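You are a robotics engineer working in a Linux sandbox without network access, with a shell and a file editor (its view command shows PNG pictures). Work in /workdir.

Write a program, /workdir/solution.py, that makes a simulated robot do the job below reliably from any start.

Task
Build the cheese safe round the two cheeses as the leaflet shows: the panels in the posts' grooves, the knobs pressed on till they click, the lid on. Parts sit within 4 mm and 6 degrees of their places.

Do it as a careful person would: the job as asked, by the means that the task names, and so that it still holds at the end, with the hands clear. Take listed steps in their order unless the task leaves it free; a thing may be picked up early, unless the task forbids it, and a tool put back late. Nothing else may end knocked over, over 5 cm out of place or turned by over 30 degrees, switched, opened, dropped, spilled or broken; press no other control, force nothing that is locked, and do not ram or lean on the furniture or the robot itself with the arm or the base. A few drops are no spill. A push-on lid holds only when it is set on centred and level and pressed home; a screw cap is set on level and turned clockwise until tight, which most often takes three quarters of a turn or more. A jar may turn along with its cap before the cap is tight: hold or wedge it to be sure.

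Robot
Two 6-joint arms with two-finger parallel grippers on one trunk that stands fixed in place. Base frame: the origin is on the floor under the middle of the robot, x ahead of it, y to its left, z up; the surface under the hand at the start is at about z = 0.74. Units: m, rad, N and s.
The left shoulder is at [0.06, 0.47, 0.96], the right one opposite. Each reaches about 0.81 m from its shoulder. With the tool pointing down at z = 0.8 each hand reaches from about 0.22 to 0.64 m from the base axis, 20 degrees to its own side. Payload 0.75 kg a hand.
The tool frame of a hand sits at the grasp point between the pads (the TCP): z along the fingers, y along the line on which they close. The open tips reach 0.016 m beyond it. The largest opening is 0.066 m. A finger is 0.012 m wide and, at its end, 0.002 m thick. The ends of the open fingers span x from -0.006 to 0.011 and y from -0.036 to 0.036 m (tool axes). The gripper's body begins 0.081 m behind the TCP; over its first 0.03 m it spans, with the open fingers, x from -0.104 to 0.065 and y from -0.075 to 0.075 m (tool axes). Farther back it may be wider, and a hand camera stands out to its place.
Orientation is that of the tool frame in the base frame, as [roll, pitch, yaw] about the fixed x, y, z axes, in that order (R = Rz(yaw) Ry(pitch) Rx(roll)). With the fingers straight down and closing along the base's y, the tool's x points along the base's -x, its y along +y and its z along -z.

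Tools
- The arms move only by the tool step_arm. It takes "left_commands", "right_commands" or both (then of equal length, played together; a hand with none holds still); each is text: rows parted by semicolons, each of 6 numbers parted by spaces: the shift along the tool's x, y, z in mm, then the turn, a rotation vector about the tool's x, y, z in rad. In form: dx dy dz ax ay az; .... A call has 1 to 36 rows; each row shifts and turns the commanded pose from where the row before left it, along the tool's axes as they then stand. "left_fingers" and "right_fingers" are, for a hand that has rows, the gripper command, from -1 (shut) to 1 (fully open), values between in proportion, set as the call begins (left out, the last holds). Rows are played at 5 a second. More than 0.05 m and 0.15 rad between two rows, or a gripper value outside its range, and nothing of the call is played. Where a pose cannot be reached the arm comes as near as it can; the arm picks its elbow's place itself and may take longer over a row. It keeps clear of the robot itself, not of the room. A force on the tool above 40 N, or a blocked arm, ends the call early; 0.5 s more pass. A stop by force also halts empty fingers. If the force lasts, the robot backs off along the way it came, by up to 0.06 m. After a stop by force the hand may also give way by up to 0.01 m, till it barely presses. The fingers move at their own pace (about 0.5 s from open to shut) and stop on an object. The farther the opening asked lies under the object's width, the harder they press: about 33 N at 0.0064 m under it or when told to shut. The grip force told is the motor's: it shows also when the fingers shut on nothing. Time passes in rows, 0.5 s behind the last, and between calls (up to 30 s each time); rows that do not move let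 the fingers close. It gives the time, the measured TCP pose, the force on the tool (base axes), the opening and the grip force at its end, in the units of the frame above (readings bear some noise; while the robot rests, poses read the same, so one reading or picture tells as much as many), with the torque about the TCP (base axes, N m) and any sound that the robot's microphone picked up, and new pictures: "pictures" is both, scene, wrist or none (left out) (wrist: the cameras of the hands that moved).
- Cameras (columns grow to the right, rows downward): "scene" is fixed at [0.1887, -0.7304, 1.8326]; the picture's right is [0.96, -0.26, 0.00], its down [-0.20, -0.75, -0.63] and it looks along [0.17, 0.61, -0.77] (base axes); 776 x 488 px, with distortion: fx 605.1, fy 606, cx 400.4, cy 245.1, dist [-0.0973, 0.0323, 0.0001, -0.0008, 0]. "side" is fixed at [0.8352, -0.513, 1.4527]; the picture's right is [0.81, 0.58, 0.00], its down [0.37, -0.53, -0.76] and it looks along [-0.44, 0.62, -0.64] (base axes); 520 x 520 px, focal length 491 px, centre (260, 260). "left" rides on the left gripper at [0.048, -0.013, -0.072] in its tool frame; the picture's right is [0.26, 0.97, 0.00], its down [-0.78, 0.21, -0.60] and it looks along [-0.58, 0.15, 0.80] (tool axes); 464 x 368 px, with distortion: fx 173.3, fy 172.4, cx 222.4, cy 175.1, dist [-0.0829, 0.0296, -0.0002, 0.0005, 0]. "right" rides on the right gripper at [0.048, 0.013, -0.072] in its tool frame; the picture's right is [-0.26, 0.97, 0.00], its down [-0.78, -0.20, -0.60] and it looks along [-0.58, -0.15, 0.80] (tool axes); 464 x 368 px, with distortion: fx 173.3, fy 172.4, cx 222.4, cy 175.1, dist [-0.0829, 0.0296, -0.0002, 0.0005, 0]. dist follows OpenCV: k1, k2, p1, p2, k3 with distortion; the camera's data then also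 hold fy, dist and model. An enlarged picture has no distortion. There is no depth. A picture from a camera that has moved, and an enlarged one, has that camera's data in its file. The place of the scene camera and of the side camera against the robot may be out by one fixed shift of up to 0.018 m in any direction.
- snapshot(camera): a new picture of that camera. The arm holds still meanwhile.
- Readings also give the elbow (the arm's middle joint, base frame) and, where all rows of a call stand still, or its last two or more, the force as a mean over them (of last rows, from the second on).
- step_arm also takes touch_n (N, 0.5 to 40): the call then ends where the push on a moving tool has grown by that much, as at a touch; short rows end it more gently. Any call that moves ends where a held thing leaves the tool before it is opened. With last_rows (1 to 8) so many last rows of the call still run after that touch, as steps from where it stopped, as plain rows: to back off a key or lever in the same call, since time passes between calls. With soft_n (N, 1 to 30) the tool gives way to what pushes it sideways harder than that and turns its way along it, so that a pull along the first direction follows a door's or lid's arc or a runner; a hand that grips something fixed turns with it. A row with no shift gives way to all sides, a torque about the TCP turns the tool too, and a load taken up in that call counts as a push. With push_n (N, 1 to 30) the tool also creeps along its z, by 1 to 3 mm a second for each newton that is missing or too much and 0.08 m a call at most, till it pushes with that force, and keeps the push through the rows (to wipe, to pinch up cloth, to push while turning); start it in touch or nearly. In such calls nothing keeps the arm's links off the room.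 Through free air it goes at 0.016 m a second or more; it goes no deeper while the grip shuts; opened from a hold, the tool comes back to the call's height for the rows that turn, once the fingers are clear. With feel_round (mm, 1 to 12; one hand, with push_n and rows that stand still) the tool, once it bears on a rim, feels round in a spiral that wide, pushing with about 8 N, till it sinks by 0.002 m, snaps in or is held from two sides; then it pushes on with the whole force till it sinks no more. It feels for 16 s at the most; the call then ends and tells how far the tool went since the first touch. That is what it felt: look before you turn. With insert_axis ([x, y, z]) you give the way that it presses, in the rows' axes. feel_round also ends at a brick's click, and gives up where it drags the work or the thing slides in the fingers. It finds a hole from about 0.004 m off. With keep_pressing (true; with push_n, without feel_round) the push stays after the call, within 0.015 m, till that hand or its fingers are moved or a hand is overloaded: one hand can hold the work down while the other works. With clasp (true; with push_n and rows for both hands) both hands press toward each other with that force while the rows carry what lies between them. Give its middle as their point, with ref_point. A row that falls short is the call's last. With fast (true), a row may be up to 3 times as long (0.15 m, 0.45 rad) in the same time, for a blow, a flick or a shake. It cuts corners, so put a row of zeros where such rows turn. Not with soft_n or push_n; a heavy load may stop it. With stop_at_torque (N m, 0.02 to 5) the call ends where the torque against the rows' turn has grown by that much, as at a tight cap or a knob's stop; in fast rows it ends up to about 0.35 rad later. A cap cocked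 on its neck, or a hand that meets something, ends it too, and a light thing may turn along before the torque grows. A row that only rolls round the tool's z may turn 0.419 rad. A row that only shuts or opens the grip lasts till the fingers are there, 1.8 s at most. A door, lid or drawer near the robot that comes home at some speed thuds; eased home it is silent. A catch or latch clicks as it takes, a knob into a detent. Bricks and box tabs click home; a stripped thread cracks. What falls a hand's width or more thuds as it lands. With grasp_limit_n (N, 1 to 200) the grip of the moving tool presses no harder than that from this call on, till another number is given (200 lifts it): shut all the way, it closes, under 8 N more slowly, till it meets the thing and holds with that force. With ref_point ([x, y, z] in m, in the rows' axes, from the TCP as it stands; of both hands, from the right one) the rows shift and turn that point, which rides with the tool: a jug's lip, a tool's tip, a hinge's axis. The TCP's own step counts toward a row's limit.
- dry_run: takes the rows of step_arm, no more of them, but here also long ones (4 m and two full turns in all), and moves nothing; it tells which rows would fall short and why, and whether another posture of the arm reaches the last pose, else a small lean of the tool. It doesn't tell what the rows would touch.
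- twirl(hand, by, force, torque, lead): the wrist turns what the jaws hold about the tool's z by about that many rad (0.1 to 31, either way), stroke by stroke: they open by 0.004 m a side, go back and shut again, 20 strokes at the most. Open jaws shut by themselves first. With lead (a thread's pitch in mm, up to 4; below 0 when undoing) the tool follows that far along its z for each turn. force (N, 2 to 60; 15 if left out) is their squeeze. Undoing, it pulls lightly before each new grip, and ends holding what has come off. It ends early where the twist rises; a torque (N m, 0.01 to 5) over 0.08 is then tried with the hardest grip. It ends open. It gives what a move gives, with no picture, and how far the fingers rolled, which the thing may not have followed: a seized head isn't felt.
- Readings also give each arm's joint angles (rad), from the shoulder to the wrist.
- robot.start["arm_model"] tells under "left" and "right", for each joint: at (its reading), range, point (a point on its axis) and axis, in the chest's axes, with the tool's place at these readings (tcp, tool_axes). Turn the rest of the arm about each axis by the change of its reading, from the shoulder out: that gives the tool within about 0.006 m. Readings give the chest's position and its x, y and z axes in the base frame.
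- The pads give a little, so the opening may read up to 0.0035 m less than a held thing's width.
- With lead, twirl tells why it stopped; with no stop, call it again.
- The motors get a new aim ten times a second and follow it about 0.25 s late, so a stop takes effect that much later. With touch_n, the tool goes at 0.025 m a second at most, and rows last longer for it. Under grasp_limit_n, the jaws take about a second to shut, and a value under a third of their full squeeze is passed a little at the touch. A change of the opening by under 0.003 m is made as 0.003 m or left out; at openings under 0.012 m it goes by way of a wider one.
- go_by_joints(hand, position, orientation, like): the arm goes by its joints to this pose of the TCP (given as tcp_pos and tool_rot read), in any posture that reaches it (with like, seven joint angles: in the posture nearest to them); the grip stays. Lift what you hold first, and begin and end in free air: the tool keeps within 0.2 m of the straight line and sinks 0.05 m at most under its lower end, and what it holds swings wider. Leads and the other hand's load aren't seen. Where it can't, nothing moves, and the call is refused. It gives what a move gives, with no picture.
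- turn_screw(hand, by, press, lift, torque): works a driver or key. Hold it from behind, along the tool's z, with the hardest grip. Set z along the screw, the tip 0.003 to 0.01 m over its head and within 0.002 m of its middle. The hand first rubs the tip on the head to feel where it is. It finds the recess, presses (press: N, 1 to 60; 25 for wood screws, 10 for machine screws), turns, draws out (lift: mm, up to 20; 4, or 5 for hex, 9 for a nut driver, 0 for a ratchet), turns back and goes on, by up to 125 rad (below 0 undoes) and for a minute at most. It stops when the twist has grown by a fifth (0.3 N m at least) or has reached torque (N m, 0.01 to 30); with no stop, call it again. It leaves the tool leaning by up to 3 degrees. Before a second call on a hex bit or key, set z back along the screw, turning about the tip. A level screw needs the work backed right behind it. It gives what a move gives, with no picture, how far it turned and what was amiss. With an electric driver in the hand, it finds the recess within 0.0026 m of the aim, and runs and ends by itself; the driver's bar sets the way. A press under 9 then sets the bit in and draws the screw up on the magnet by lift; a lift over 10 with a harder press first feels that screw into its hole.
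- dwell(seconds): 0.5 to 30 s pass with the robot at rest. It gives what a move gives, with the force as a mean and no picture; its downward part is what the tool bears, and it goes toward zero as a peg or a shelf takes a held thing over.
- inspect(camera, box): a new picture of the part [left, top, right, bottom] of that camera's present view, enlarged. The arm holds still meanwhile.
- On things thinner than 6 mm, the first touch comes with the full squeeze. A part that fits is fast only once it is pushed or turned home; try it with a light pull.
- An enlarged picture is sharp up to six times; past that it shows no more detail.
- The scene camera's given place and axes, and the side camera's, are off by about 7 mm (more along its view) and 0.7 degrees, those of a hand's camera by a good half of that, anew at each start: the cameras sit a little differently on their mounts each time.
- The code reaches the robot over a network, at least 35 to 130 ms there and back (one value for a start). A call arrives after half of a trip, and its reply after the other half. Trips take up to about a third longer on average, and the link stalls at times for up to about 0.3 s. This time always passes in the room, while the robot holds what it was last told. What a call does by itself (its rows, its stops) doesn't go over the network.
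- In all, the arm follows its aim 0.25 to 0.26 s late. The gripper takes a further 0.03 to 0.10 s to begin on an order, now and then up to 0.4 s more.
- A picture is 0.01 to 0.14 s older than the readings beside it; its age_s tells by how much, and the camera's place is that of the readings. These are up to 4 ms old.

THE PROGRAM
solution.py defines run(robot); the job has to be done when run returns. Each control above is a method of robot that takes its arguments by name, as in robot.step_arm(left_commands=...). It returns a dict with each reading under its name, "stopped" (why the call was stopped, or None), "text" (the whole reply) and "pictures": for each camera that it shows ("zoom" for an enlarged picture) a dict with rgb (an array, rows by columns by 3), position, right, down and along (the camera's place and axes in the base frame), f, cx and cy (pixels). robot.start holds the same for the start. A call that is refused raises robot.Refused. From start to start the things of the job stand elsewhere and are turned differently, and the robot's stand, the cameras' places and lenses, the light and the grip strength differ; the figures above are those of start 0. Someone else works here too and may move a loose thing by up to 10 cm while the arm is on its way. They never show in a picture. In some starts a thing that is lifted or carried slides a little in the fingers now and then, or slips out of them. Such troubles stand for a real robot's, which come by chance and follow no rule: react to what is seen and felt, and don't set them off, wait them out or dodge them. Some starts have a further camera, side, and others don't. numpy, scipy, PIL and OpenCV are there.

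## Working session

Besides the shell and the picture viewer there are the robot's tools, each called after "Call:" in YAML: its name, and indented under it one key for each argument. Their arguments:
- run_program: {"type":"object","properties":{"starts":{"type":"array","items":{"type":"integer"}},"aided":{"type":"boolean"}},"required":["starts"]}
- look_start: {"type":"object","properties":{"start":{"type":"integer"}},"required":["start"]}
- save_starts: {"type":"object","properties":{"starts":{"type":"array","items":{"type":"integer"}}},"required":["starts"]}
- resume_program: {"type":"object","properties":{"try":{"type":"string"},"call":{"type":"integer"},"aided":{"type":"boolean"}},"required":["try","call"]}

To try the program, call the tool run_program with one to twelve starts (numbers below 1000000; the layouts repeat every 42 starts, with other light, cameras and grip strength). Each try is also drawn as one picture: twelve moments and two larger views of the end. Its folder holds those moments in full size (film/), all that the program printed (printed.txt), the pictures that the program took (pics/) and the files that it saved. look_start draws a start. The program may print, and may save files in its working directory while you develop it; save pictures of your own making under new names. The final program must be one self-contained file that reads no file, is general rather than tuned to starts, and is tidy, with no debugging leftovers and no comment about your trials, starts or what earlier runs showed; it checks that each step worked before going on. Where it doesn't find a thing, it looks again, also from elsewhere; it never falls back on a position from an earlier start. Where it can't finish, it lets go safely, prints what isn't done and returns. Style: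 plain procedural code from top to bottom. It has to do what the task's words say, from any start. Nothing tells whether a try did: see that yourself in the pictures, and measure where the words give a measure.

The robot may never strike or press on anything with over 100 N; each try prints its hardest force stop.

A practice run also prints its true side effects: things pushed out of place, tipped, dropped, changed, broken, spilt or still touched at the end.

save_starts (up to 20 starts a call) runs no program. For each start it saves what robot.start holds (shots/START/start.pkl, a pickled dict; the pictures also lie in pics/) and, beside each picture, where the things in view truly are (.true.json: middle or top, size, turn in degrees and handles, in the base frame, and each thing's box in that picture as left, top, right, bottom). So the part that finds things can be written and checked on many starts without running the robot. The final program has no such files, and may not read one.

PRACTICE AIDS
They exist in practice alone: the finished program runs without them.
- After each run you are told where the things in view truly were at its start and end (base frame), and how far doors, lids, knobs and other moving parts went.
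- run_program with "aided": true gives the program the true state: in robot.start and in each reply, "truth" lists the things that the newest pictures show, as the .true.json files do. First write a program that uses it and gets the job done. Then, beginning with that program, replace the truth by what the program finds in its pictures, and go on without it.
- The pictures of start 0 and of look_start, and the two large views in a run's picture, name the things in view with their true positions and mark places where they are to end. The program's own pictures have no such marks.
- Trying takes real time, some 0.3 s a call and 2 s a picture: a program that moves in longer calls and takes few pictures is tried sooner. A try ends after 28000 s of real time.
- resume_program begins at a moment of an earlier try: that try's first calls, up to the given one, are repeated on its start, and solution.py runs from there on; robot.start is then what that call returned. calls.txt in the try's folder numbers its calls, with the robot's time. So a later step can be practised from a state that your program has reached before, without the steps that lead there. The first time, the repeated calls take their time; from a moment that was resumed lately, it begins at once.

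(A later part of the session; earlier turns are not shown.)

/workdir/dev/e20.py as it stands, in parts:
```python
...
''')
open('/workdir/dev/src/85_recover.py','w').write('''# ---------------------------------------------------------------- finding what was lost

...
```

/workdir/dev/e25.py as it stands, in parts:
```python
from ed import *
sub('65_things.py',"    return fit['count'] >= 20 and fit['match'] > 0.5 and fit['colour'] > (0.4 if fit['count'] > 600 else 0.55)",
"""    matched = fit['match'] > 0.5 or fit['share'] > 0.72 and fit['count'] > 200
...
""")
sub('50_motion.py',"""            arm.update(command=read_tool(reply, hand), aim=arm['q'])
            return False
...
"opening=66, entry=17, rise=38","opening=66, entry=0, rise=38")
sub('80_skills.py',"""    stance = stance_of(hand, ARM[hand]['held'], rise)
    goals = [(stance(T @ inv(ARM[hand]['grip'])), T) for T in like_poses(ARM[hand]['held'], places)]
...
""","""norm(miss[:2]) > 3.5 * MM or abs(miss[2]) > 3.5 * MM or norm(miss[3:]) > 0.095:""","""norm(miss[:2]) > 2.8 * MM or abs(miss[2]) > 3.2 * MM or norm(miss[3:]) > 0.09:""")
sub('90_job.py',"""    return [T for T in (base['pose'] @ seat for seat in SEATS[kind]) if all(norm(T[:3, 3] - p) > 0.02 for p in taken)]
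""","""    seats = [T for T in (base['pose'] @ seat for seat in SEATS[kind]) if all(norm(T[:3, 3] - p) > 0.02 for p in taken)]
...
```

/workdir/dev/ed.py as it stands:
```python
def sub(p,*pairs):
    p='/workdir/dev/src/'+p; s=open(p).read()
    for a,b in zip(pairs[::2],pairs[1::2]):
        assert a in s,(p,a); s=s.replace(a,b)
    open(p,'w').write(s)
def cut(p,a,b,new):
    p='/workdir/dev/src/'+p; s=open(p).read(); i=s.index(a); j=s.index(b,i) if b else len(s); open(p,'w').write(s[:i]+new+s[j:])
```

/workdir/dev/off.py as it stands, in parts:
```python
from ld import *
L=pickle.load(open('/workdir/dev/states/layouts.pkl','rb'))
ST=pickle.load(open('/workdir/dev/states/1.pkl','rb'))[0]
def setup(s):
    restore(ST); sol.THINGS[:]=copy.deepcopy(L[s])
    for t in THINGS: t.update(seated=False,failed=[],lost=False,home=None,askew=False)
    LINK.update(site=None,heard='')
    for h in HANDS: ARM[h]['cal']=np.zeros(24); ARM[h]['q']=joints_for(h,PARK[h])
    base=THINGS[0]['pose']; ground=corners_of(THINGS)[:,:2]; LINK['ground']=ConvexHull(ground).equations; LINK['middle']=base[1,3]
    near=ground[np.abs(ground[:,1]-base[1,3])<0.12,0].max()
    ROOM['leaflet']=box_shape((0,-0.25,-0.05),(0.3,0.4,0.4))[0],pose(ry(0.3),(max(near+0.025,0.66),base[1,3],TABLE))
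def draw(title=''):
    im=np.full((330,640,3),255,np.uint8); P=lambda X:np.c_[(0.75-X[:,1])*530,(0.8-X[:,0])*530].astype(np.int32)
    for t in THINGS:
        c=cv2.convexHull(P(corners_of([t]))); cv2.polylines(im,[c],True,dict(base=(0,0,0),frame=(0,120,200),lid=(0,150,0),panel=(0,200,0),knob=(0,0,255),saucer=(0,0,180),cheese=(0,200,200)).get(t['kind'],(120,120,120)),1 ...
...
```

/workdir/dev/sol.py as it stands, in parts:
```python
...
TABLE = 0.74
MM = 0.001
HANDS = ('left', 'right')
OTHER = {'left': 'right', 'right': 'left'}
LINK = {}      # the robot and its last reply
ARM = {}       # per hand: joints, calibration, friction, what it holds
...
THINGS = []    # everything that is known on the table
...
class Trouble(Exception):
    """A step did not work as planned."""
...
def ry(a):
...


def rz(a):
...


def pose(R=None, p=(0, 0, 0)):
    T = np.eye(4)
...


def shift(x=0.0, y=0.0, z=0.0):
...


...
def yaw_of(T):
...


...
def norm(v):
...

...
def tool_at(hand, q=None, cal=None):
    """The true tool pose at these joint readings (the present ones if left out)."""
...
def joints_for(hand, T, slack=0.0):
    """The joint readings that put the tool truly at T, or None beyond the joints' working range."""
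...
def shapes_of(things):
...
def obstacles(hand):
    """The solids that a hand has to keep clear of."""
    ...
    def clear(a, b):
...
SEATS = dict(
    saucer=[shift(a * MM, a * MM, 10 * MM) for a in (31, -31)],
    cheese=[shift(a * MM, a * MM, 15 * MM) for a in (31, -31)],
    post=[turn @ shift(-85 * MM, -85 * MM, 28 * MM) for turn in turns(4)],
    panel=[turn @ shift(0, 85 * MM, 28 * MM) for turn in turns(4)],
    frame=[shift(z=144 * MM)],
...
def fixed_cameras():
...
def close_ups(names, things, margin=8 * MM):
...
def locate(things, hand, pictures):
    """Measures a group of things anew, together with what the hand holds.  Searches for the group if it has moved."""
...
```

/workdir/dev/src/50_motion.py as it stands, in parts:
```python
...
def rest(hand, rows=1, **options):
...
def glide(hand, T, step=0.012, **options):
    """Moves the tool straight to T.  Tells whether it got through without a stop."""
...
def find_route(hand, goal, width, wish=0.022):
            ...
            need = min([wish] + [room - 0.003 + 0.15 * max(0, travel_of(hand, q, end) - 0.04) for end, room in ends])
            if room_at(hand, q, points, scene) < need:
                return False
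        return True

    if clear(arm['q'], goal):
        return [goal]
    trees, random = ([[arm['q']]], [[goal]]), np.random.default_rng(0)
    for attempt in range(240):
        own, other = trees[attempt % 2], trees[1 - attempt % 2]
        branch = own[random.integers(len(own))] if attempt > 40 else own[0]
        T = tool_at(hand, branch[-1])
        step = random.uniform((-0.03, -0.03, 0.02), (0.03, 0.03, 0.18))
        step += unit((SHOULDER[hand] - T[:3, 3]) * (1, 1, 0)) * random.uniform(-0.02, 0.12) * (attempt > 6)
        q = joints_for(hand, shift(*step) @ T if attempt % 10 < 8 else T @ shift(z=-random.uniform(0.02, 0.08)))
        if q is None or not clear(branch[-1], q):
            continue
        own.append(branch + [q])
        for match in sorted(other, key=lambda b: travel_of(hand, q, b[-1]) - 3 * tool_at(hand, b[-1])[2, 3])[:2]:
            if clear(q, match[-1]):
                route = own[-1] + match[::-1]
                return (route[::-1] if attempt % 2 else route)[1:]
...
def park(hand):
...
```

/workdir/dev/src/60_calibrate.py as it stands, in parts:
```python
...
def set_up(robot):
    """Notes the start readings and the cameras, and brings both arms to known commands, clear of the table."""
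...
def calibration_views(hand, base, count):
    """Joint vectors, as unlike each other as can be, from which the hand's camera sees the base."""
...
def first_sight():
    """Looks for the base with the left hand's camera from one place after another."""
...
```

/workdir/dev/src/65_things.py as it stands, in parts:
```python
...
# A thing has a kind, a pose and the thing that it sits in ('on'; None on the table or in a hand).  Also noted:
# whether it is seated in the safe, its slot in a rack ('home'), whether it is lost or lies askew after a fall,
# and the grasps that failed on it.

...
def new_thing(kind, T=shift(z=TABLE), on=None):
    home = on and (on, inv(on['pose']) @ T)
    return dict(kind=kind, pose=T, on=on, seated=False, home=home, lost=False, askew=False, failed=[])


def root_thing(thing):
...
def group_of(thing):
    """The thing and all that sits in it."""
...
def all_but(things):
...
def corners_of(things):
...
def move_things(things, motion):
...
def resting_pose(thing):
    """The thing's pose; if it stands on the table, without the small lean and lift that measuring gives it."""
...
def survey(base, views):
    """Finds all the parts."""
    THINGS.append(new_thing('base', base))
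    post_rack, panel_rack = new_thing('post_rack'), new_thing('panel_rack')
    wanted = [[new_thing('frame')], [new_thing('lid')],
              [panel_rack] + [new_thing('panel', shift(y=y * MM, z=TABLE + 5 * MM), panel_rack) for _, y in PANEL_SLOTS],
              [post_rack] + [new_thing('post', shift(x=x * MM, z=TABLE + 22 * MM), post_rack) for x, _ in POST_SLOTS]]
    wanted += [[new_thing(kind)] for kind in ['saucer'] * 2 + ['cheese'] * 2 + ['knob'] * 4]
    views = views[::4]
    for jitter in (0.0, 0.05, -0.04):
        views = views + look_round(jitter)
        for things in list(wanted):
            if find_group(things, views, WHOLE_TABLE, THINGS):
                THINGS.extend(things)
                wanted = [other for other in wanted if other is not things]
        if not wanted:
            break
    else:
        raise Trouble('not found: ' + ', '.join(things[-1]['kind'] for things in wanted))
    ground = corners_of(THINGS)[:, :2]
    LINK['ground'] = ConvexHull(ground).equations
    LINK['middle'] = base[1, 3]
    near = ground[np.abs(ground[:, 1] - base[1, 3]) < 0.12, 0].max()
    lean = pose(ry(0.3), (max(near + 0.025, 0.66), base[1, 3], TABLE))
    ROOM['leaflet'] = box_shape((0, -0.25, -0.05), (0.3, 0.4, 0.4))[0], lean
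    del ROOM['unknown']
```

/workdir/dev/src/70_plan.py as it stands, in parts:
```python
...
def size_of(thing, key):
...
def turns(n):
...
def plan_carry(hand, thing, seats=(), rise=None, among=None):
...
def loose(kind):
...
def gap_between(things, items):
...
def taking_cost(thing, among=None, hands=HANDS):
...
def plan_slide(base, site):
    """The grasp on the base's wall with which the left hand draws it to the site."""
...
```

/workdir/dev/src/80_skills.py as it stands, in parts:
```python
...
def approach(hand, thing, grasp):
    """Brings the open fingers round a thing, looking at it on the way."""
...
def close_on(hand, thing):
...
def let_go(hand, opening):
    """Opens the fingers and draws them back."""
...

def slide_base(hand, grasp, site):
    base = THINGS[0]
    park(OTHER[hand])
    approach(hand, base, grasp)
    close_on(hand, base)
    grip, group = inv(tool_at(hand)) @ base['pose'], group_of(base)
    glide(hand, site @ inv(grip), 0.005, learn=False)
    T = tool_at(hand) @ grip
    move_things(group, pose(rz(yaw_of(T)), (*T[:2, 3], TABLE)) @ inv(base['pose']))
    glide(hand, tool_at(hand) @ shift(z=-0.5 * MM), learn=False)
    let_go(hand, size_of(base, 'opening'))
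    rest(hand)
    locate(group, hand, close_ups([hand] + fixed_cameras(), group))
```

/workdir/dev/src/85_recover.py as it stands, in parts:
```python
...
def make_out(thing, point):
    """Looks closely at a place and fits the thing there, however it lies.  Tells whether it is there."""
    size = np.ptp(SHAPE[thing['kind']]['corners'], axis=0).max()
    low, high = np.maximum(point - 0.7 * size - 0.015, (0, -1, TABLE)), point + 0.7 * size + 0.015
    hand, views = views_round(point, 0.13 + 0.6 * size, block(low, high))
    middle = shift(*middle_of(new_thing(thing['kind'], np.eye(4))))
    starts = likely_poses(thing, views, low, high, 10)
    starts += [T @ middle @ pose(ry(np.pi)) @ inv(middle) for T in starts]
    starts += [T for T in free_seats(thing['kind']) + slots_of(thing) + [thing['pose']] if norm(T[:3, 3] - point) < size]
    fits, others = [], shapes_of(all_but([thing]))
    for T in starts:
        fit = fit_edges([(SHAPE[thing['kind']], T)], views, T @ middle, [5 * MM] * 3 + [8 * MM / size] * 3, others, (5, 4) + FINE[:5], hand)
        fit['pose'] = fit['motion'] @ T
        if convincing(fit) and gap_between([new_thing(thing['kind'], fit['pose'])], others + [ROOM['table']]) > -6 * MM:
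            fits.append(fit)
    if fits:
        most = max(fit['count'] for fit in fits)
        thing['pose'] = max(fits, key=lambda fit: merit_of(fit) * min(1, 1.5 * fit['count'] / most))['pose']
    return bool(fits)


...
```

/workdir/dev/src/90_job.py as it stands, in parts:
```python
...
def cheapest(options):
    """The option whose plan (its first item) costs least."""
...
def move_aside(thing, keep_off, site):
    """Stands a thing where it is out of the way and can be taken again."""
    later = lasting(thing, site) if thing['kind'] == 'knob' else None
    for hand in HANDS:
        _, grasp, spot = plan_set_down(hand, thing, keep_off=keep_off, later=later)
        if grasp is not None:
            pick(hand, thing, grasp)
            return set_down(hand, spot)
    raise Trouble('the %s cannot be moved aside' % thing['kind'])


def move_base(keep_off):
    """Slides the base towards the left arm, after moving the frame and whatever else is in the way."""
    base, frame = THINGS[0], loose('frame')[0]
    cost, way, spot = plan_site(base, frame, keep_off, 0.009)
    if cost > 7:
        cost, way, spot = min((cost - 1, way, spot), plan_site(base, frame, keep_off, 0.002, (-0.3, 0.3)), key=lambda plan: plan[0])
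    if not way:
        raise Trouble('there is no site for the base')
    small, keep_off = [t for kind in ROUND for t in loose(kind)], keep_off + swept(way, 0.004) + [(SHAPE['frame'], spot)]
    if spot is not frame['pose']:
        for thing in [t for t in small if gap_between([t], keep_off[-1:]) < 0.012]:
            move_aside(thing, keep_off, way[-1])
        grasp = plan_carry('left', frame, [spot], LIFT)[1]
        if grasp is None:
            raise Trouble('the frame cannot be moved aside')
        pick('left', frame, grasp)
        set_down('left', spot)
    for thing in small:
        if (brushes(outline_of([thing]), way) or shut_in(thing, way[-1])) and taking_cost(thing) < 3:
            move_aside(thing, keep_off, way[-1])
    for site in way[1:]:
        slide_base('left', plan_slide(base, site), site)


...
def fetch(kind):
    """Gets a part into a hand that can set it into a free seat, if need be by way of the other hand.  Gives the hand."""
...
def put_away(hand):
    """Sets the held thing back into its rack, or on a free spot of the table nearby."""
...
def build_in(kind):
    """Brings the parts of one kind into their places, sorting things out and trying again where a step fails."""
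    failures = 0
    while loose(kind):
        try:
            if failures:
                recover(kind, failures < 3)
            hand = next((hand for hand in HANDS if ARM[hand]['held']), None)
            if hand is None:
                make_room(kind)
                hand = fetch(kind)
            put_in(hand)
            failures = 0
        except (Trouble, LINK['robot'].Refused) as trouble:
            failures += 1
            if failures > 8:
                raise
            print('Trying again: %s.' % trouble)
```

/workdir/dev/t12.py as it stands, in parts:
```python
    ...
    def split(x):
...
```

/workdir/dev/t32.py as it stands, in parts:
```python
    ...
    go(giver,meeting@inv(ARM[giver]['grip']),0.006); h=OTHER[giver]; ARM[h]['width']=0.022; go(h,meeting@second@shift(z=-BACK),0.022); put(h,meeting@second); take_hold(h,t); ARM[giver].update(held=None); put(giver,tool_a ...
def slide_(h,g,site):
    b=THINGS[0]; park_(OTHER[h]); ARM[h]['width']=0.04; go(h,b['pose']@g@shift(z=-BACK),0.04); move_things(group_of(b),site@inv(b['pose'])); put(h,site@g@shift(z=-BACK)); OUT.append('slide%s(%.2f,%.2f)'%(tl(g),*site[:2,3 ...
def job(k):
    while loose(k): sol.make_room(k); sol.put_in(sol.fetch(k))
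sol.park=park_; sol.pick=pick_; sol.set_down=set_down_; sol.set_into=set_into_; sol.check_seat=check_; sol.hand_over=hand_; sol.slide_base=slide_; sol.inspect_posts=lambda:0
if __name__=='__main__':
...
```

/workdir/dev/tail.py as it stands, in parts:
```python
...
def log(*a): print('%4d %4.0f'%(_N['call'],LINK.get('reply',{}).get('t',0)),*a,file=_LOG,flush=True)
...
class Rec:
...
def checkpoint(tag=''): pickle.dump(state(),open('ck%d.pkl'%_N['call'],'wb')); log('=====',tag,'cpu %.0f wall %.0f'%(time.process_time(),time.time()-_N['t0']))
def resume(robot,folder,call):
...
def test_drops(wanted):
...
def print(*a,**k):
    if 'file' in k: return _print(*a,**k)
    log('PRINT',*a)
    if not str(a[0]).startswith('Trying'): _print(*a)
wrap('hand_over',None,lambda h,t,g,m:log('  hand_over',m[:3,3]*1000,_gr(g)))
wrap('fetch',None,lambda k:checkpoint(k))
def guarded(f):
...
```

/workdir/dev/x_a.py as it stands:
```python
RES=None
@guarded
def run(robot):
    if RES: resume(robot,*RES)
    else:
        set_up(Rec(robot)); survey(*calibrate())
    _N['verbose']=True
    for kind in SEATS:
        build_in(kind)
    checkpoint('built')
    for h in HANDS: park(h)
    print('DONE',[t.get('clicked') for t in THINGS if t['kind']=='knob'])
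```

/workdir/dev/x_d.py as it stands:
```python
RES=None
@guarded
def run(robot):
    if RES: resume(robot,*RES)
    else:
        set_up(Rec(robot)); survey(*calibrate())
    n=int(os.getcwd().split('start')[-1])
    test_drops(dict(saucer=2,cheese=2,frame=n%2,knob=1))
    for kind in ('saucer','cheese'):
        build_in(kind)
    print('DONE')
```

```bash
cd /workdir/dev && python - <<'E'
from ed import *
sub('85_recover.py',"""    starts += [T @ middle @ pose(ry(np.pi)) @ inv(middle) for T in starts]
""","""    starts += [T @ middle @ pose(ry(np.pi)) @ inv(middle) for T in starts]
    starts = [T for T in starts if T[2, 2] > dict(frame=0, panel=0, cheese=-0.6).get(thing['kind'], -2)]
""")
sub('50_motion.py',"step = random.uniform((-0.03, -0.03, 0.02), (0.03, 0.03, 0.18))","step = random.uniform((-0.03, -0.03, 0.01), (0.03, 0.03, min(0.18, 0.025 + 0.005 * attempt)))",
"branch = own[random.integers(len(own))] if attempt > 40 else own[0]","branch = own[random.integers(len(own))] if attempt > 60 else own[0]",
"random.uniform(-0.02, 0.12) * (attempt > 6)","random.uniform(-0.02, 0.12) * (attempt > 14)",
"for attempt in range(240):","for attempt in range(260):")
cut('80_skills.py','def slide_base',None,'''def slide(hand, thing, grasp, site):
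    """Draws the base or a rack over the table to the site, holding it or a thing that stands in it."""
    root = root_thing(thing)
    park(OTHER[hand])
    approach(hand, thing, grasp)
    close_on(hand, thing)
    grip, group = inv(tool_at(hand)) @ resting_pose(root), group_of(root)
    glide(hand, site @ inv(grip), 0.005, learn=False)
    T = tool_at(hand) @ grip
    move_things(group, pose(rz(yaw_of(T)), (*T[:2, 3], TABLE)) @ inv(root['pose']))
    glide(hand, tool_at(hand) @ shift(z=-0.5 * MM), learn=False)
    let_go(hand, size_of(thing, 'opening'))
    rest(hand)
    locate(group, hand, close_ups([hand] + fixed_cameras(), group))
''')
sub('90_job.py',"slide_base('left', plan_slide(base, site), site)","slide('left', base, plan_slide(base, site), site)",
"""    if grasp is None:
        raise Trouble('no way to bring""","""    if grasp is None:
        cost, *how = cheapest([(plan_rack_shift(t),) for t in loose(kind)])[0]
        if cost < np.inf:
            slide(*how)
            return fetch(kind)
        raise Trouble('no way to bring""")
open('src/70_plan.py','a').write('''

def plan_rack_shift(thing):
    """How a rack that keeps the hands from a thing is drawn a little way off, by a part that stands in it.

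    Gives the cost, the hand, that part, the grasp and the rack's new pose.
    """
    best, before = (np.inf,), taking_cost(thing)
    for rack in [t for t in THINGS if 'rack' in t['kind'] and norm(t['pose'][:3, 3] - thing['pose'][:3, 3]) < 0.25]:
        group = group_of(rack)
        others = shapes_of(all_but(group + [thing]))
        for turn, length in itertools.product(turns(8), (0.018, 0.034)):
            motion = shift(*turn[:3, 0] * length)
            moved, site = [dict(t, pose=motion @ t['pose']) for t in group], motion @ resting_pose(rack)
            if norm(site[:2, 3] - rack['first'][:2, 3]) > 0.036 or gap_between(moved, others + shapes_of([thing])) < 6 * MM:
                continue
            cost = taking_cost(thing, others + shapes_of(moved)) + 10 * length
            for hand, part in itertools.product(HANDS, group[1:]) if cost < min(best[0], before - 1) else []:
                effort, grasp = plan_carry(hand, part)
                if cost + effort < best[0] and joints_for(hand, motion @ part['pose'] @ grasp) is not None:
                    best = cost + effort, hand, part, grasp, site
    return best
''')
sub('65_things.py',"""    ground = corners_of(THINGS)[:, :2]
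""","""    for rack in (post_rack, panel_rack):
        rack['first'] = rack['pose']
    ground = corners_of(THINGS)[:, :2]
""")
s=open('t32.py').read()
s=s.replace("def slide_(h,g,site):\n    b=THINGS[0];","def slide_(h,t,g,site):\n    g=inv(root_thing(t)['pose'])@t['pose']@g; b=root_thing(t);").replace("sol.slide_base=","sol.slide=")
open('t32.py','w').write(s)
s=open('off.py').read().replace("askew=False)","askew=False,first=t['pose'])"); open('off.py','w').write(s)
E
python build.py x_d.py && python t33.py r 17 && bash simall.sh r; sleep 560; cat a.txt b.txt | cut -c1-60,200- | head -0; grep -c . a.txt b.txt; grep FAIL a.txt b.txt | cut -c1-300
```

```text
2402 lines
17 Lsa17 Lsa22 Lfr0>T Lkn30>T Lkn30>T slide0(0.56,0.38) Rch22>T Lch0 slide0(0.42,-0.05) Rch47>T Lch0 Lpo0 Lpo0 Lpo0 Lpo30 Lpa15 Lpa15 Lpa22 Lpa30(0.9) Lfr0 Lkn0 Lkn0 Lkn15 Lkn22 Rli30>T Lli0 406s
Still running in the background as job /tmp/bash_jobs.1000/20ae1bada29c (pid 9157).
```

```bash
cd /workdir/dev; sleep 420; grep -c . a.txt b.txt; grep -h FAIL a.txt b.txt | cut -c1-300; cat a.txt b.txt | awk '{printf "%s:%s ", $1, $NF}'; pgrep -f t33
```

```text
a.txt:10
b.txt:10
0:44s 2:49s 4:37s 6:39s 8:64s 10:66s 12:52s 14:57s 16:62s 18:50s 1:73s 3:55s 5:44s 7:40s 9:49s 11:56s 13:58s 15:100s 17:403s 19:79s 9172
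9173
```

```bash
cd /workdir/dev; sed -n 50,160p src/60_calibrate.py
```

```text
def fit_base(picture, starts, widths):
    """The best of the base's fits to a picture from several starts."""
    best = None
    for T in starts:
        fit = fit_edges([(SHAPE['base'], T)], [picture], T, [0.012] * 3 + [0.06] * 3, widths=widths)
        if best is None or fit['match'] * fit['colour'] > best['match'] * best['colour']:
            best = dict(fit, pose=fit['motion'] @ T)
        if best['match'] > 0.75:
            break
    return best


def base_sighting(name, wide, starts):
    """Measures the base as a camera sees it, without trusting the camera's place."""
    T = fit_base(wide, starts, (5, 3.5, 2.5, 1.5, 1))['pose']
    close = take_picture(name, apply(T, SHAPE['base']['corners']), 12)
    if close is None:
        return None
    starts = [T] + starts + [T @ shift(*step) for step in 0.012 * BOX_SIDES]
    fit = fit_base(close, starts, (4, 2.5, 1.5, 1, 0.6, 0.4, 0.3, 0.3))
    if fit['match'] < 0.66 or fit['colour'] < 0.6 or fit['count'] < 150:
        return None
    spread = fit['spread'] + np.diag(np.repeat([0.3 * MM, 0.001], 3) ** 2)
    return dict(q=wide['q'], seen=inv(close['pose']) @ fit['pose'], weight=np.linalg.cholesky(inv(spread)).T)


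def solve_calibration(hand, sightings, base, base_free):
    """Fits the arm's calibration, and if free the base's place, to the sightings.  Gives the base and the misfit."""
    spread = np.r_[CALIBRATION_SPREAD, np.array([0.05, 0.05, 0.3]) if base_free else np.full(3, 1e-6)]
    placed = lambda x: base @ pose(rz(x[26]), (x[24], x[25], 0))

    def misfit(x):
        to_base, eye = inv(placed(x)), eye_of(hand, x[:24])
        return np.array([s['weight'] @ untwist(to_base @ tool_at(hand, s['q'], x[:24]) @ eye @ s['seen']) for s in sightings])

    x = least_squares(lambda x: np.r_[misfit(x).ravel(), x / spread], np.r_[ARM[hand]['cal'], 0, 0, 0],
                      loss='soft_l1', f_scale=2, x_scale=spread, max_nfev=15, ftol=1e-3).x
    ARM[hand]['cal'] = x[:24]
    return placed(x), float(np.median(norm(misfit(x))))


def calibration_views(hand, base, count):
    """Joint vectors, as unlike each other as can be, from which the hand's camera sees the base."""
    random, scene, points, options = np.random.default_rng(1), obstacles(hand), hand_points(OPENING), []
    for _ in range(3000):
        eye = random.uniform((0.2, base[1, 3] - 0.45, 1.04), (0.6, base[1, 3] + 0.4, 1.2))
        if unit(eye - base[:3, 3])[2] > 0.62 and len(options) < 150:
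            T = gaze(eye, base[:3, 3], hand, *random.uniform((-np.pi, -0.45, 0.05), (np.pi, 0.45, 0.25)))
            q = joints_for(hand, T, -0.1)
            if q is not None and abs(q[3]) < 1.3 and T[2, 2] < -0.5 and room_at(hand, q, points, scene) > 0.025:
                options.append(q)
    weight, chosen, ordered = np.array([2, 2, 2, 1.5, 1.5, 0.6]), [ARM[hand]['q']], [ARM[hand]['q']]
    while options and len(chosen) <= count:
        chosen.append(max(options, key=lambda q: norm((np.array(chosen) - q) * weight).min()))
    del chosen[0]
    while chosen:
        ordered.append(chosen.pop(int(np.argmin(norm(np.array(chosen) - ordered[-1])))))
    return ordered[1:]


def first_sight():
    """Looks for the base with the left hand's camera from one place after another."""
    for x, y, ahead in ((0.38, 0.16, 0.46), (0.34, 0.0, 0.46), (0.40, 0.34, 0.48), (0.30, -0.02, 0.44)):
        target = np.array([ahead, y - 0.04, TABLE])
        travel('left', gaze(np.array([x, y + 0.06, 1.16]), target, 'left', 0.0))
        rest('left')
        wide = take_picture('left')
        note_table_colour(wide)
        places = search(cuts_of([new_thing('base')]), [wide], around(target, 0.3), np.radians(np.arange(0, 90, 4)), 2, 0.1)
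        sighting = base_sighting('left', wide, [place @ turn @ shift(z=TABLE) for _, place in places for turn in turns(4)[:2]])
        if sighting:
            T = wide['pose'] @ sighting['seen']
            return sighting, pose(rz(yaw_of(T)), (T[0, 3], T[1, 3], TABLE))
    raise Trouble('the base is not in sight')


def calibrate():
    """Calibrates both arms and the fixed cameras against the base.  Gives its pose and the whole views taken."""
    sighting, base = first_sight()
    views = []
    for hand, sightings in (('left', [sighting]), ('right', [])):
        if sightings:
            base = solve_calibration(hand, sightings, base, True)[0]
        for q in calibration_views(hand, base, 11):
            travel(hand, tool_at(hand, q))
            rest(hand)
            views.append(take_picture(hand))
            if 'white' not in CAMERA[hand]:
                note_table_colour(views[-1])
            sighting = base_sighting(hand, views[-1], rough_places(views[-1], base))
            if sighting:
                sightings.append(sighting)
                base, misfit = solve_calibration(hand, sightings, base, hand == 'left')
        park(hand)
        if len(sightings) < 6 or misfit > 8:
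            raise Trouble('the %s arm could not be calibrated' % hand)
    for view in views:
        view['pose'] = camera_pose(view['name'], view['q'])
    for name in [name for name in CAMERA if name not in HANDS]:
        wide = take_picture(name)
        note_table_colour(wide)
        sighting = base_sighting(name, wide, rough_places(wide, base))
        if sighting and norm(untwist(inv(wide['pose']) @ base @ inv(sighting['seen']))) < 0.07:
            wide['pose'] = CAMERA[name]['pose'] = base @ inv(sighting['seen'])
            views.append(wide)
        else:
            del CAMERA[name]
    return base, views
```

```bash
cd /workdir/dev; python - <<'E'
from ed import *
sub('60_calibrate.py',"def calibration_views(hand, base, count):","def calibration_views(hand, base, count, seed):",
"np.random.default_rng(1), obstacles(hand)","np.random.default_rng(seed), obstacles(hand)",
"def calibrate():","def calibrate(seed):","calibration_views(hand, base, 11)","calibration_views(hand, base, 11, seed)",
"    sighting, base = first_sight()\n","    for hand in HANDS:\n        ARM[hand]['cal'] = np.zeros(24)\n    sighting, base = first_sight()\n")
sub('65_things.py',"    THINGS.append(new_thing('base', base))\n","    THINGS[:] = [new_thing('base', base)]\n")
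sub('90_job.py',"        except (Trouble, LINK['robot'].Refused) as trouble:\n            failures += 1","        except Exception as trouble:\n            failures += 1")
open('src/95_run.py','w').write('''def get_ready():
    """Calibrates the arms and finds the parts, starting afresh where that fails."""
    for attempt in (1, 2, 3):
        try:
            return survey(*calibrate(attempt))
        except Exception as trouble:
            THINGS.clear()
            if attempt == 3:
                raise
            print('Trying again: %s.' % trouble)


def stand_clear(hand):
    """Puts down whatever the hand still holds, as gently as it can, and takes the arm out of the way."""
    if ARM[hand]['held']:
        try:
            put_away(hand)
        except Exception:
            thing = ARM[hand]['held']
            if thing:
                glide(hand, shift(z=TABLE - corners_of([thing])[:, 2].min()) @ tool_at(hand), 0.004, touch_n=12)
                let_go(hand, size_of(thing, 'opening'))
    park(hand)


def left_to_do():
    undone = []
    for kind, seats in SEATS.items():
        missing = len(seats) - sum(t['kind'] == kind and t['seated'] for t in THINGS)
        undone += ['%d of %d %ss not in place' % (missing, len(seats), kind)] * (missing > 0)
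    silent = sum(t['kind'] == 'knob' and t['seated'] and not t['clicked'] for t in THINGS)
    return undone + ['%d knobs have not clicked' % silent] * (silent > 0)


def run(robot):
    try:
        set_up(robot)
        get_ready()
        for kind in SEATS:
            build_in(kind)
    except Exception as trouble:
        print('Giving up: %s.' % trouble)
    for hand in HANDS:
        try:
            stand_clear(hand)
        except Exception as trouble:
            print('The %s arm could not stand clear: %s.' % (hand, trouble))
    undone = left_to_do()
    print('Not done: %s.' % '; '.join(undone) if undone else 'The cheese safe is built.')
''')
sub('65_things.py',"seated=False, home=home, lost=False,","seated=False, clicked=False, home=home, lost=False,",
"# whether it is seated in the safe, its slot in a rack ('home'), whether it is lost or lies askew after a fall,\n# and the grasps",
"# whether it is seated in the safe and has clicked there, its slot in a rack ('home'), whether it is lost or lies\n# askew after a fall, and the grasps")
s=open('tail.py').read()
s=s.replace("    log('PRINT',*a)\n","    log('PRINT',*a)\n    e=sys.exc_info()[1]\n    if e is not None and not isinstance(e,Trouble): log(traceback.format_exc()); log('PRINT CRASH',repr(e))\n")
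open('tail.py','w').write(s)
open('x_a.py','w').write('''RES=None
_run=run
def run(robot):
    if RES:
        globals().update(set_up=lambda r:resume(robot,*RES),get_ready=lambda:0)
    _N['verbose']=True
    _run(Rec(robot)); checkpoint('end')
''')
open('x_d.py','w').write('''_run=run
def run(robot):
    n=int(os.getcwd().split('start')[-1])
    test_drops(dict(saucer=n%2,cheese=2,frame=n%2,knob=2))
    full=build_in; globals()['build_in']=lambda k:k in('saucer','cheese') and full(k)
    _run(Rec(robot)); checkpoint('end')
''')
E
python build.py x_d.py; sleep 400;  grep -c . a.txt b.txt; grep -h FAIL a.txt b.txt | cut -c1-300; pgrep -f t33
```

```text
2452 lines
a.txt:19
b.txt:11
9172
9173
```

```bash
cd /workdir/dev; grep -c . a.txt b.txt; grep -h FAIL a.txt b.txt | cut -c1-300; cat a.txt b.txt | awk '{printf "%s:%s ", $1, $NF}'; pgrep -af t33; ls src; tail -5 src/95_run.py
```

```text
a.txt:20
b.txt:13
00_head.py
10_geometry.py
20_shapes.py
30_arm.py
40_vision.py
45_search.py
50_motion.py
60_calibrate.py
65_things.py
70_plan.py
75_measure.py
80_skills.py
85_recover.py
90_job.py
95_run.py
            stand_clear(hand)
        except Exception as trouble:
            print('The %s arm could not stand clear: %s.' % (hand, trouble))
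    undone = left_to_do()
    print('Not done: %s.' % '; '.join(undone) if undone else 'The cheese safe is built.')
```

```bash
cd /workdir && ls dev/src && wc -l dev/src/* && ps aux | grep -v grep | grep python | head && cat dev/b.txt | tail -12
```

```text
00_head.py
10_geometry.py
20_shapes.py
30_arm.py
40_vision.py
45_search.py
50_motion.py
60_calibrate.py
65_things.py
70_plan.py
75_measure.py
80_skills.py
85_recover.py
90_job.py
95_run.py
    30 dev/src/00_head.py
    65 dev/src/10_geometry.py
   200 dev/src/20_shapes.py
   118 dev/src/30_arm.py
   215 dev/src/40_vision.py
    93 dev/src/45_search.py
   185 dev/src/50_motion.py
   160 dev/src/60_calibrate.py
   179 dev/src/65_things.py
   339 dev/src/70_plan.py
   107 dev/src/75_measure.py
   242 dev/src/80_skills.py
   129 dev/src/85_recover.py
   200 dev/src/90_job.py
    49 dev/src/95_run.py
  2311 total
3 Lsa17 Lsa17 Lfr0>T Lkn15>T slide0(0.50,0.29) Lkn0>T Rch15>T Lch0 Rch15>T Lch0 Lpo0 Lpo0 Lpo0 Lpo15 Rpa55>H15 Rpa55>H15 Lpa30(0.4) Rpa35>H30(0.4) Lfr0 Lkn0 Lkn0 Lkn0 Lkn15 Rli15>T Lli0 55s
5 Lsa17 Lsa17 Lfr0>T Lkn30>T Lkn0>T slide0(0.47,0.22) Rch0>T Lch0 Rch0>T Lch0 Lpo0 Lpo0 Lpo0 Lpo15 Lpa22 Rpa55>H15 Rpa55>H15 Lpa30(0.5) Lfr0 Lkn0 Lkn0 Lkn0 Lkn42 Rli15>T Lli0 44s
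7 Lsa17 Lsa17 Lfr0>T slide0(0.52,0.29) slide0(0.53,0.35) Rch30>T Lch0 Rch30>T Lch0 Lpo0 Lpo0 Lpo0 Lpo30 Lpa15 Lpa15 Lpa15 Lpa30(0.8) Lfr0 Lkn0 Lkn0 Lkn0(0.2) Lkn15 Lli42 40s
9 Lsa17 Lsa17 Lfr0>T slide15(0.49,0.17) slide0(0.52,0.31) Lkn0>T Rch15>T Lch0 Rch15>T Lch0 Lpo0 Lpo0 Lpo15 Lpo15(0.5) Lpa15 Lpa22 Rpa55>H15 Lpa30(0.9) Lfr0 Lkn0 Lkn0 Lkn15 Lkn15 Rli30>T Lli0 49s
11 Lsa17 Lsa22(0.4) Lfr0>T slide0(0.49,0.23) Lkn0>T Rch0>T Lch0 Rch15>T Lch0 Lpo0 Lpo0 Lpo0 Lpo15 Rpa55>H15 Rpa55>H15 Rpa55>H15 Rpa45>H30(0.3) Lfr0 Lkn0 Lkn0 Lkn15 Lkn30(0.2) Rli15>T Lli0 56s
13 Lsa17 Lsa22 Lfr0>T slide0(0.50,0.34) Lkn0>T Rch15>T Lch0 Rch15>T Lch0 Lpo0 Lpo0 Lpo0 Lpo0(0.7) Lpa22 Lpa30(0.4) Rpa55>H15 Rpa55>H15(0.8) Lfr0 Lkn0 Lkn0 Lkn0 Lkn42 Rli30>T Lli0 58s
15 Lsa17 Lsa22 Lfr0>T slide0(0.50,0.11) slide0(0.52,0.38) Lkn0>T Rch0>T Lch0 Rch0>T Lch0 Lpo0 Lpo0 Lpo0 Lpo15 Rpa55>H15 Rpa55>H15 Rpa55>H15 Lpa30(0.4) Lfr0 Lkn0 Lkn0 Lkn0 Rkn47>T Lkn15 Rli30>T Lli0 100s
17 Lsa17 Lsa22 Lfr0>T Lkn30>T Lkn30>T slide0(0.56,0.38) Rch22>T Lch0 slide0(0.42,-0.05) Rch47>T Lch0 Lpo0 Lpo0 Lpo0 Lpo30 Lpa15 Lpa15 Lpa22 Lpa30(0.9) Lfr0 Lkn0 Lkn0 Lkn15 Lkn22 Rli30>T Lli0 403s
19 Lsa39(0.4) Lsa22(1.5) Lfr0>T slide15(0.57,0.22) slide0(0.58,0.32) Lfr0>T slide0(0.55,0.43) Lkn0>T Lkn15>T Lkn22>T Rch0>T Lch15 Rch0>T Lch15 Lpo0 Lpo0 Lpo0 Lpo15 Rpa55>H15 Rpa55>H15 Rpa55>H15 Rpa45>H30(0.5) Lfr0 Lkn0 Lkn0 Lkn15 Lkn15 Rli30>T Lli15 79s
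21 Lsa34(0.6) Lsa22(1.4) Lfr0>T slide15(0.59,0.32) Lfr0>T slide0(0.58,0.46) slide0(0.49,0.47) Lkn0>T Rch15>T Lch0 Rch15>T Lch0 Lpo0 Lpo0 Lpo0 Lpo0 Rpa55>H15 Rpa55>H15 Rpa55>H15 Rpa55>H15 Lfr0 Lkn0 Lkn0 Lkn15 Rkn15>T Lkn0 Rli15>T Lli15 456s
23 Lsa17 Lsa17 Lfr0>T Lkn15>T slide0(0.47,0.35) Lkn0>T Rch15>T Lch0 Rch15>T Lch0 Lpo0 Lpo0 Lpo0 Lpo0 Lpa22 Lpa22 Rpa55>H15 Rpa55>H15 Lfr0 Lkn0 Lkn0 Lkn0 Lkn0 Rli30>T Lli0 55s
25 Lsa17 Lsa22(0.2) Lfr0>T Lkn0>T slide0(0.48,0.06) slide0(0.52,0.32) Lkn47>T Lkn0>T Rch0>T Lch0 Rch15>T Lch0 Lpo0 Lpo0 Lpo0 Lpo15(0.3) Rpa55>H15 Rpa55>H15 Rpa55>H15 Lpa42(1.4) Lfr0 Lkn0 Lkn0 Lkn15 Lkn30(0.2) Rli15>T Lli0 56s
```

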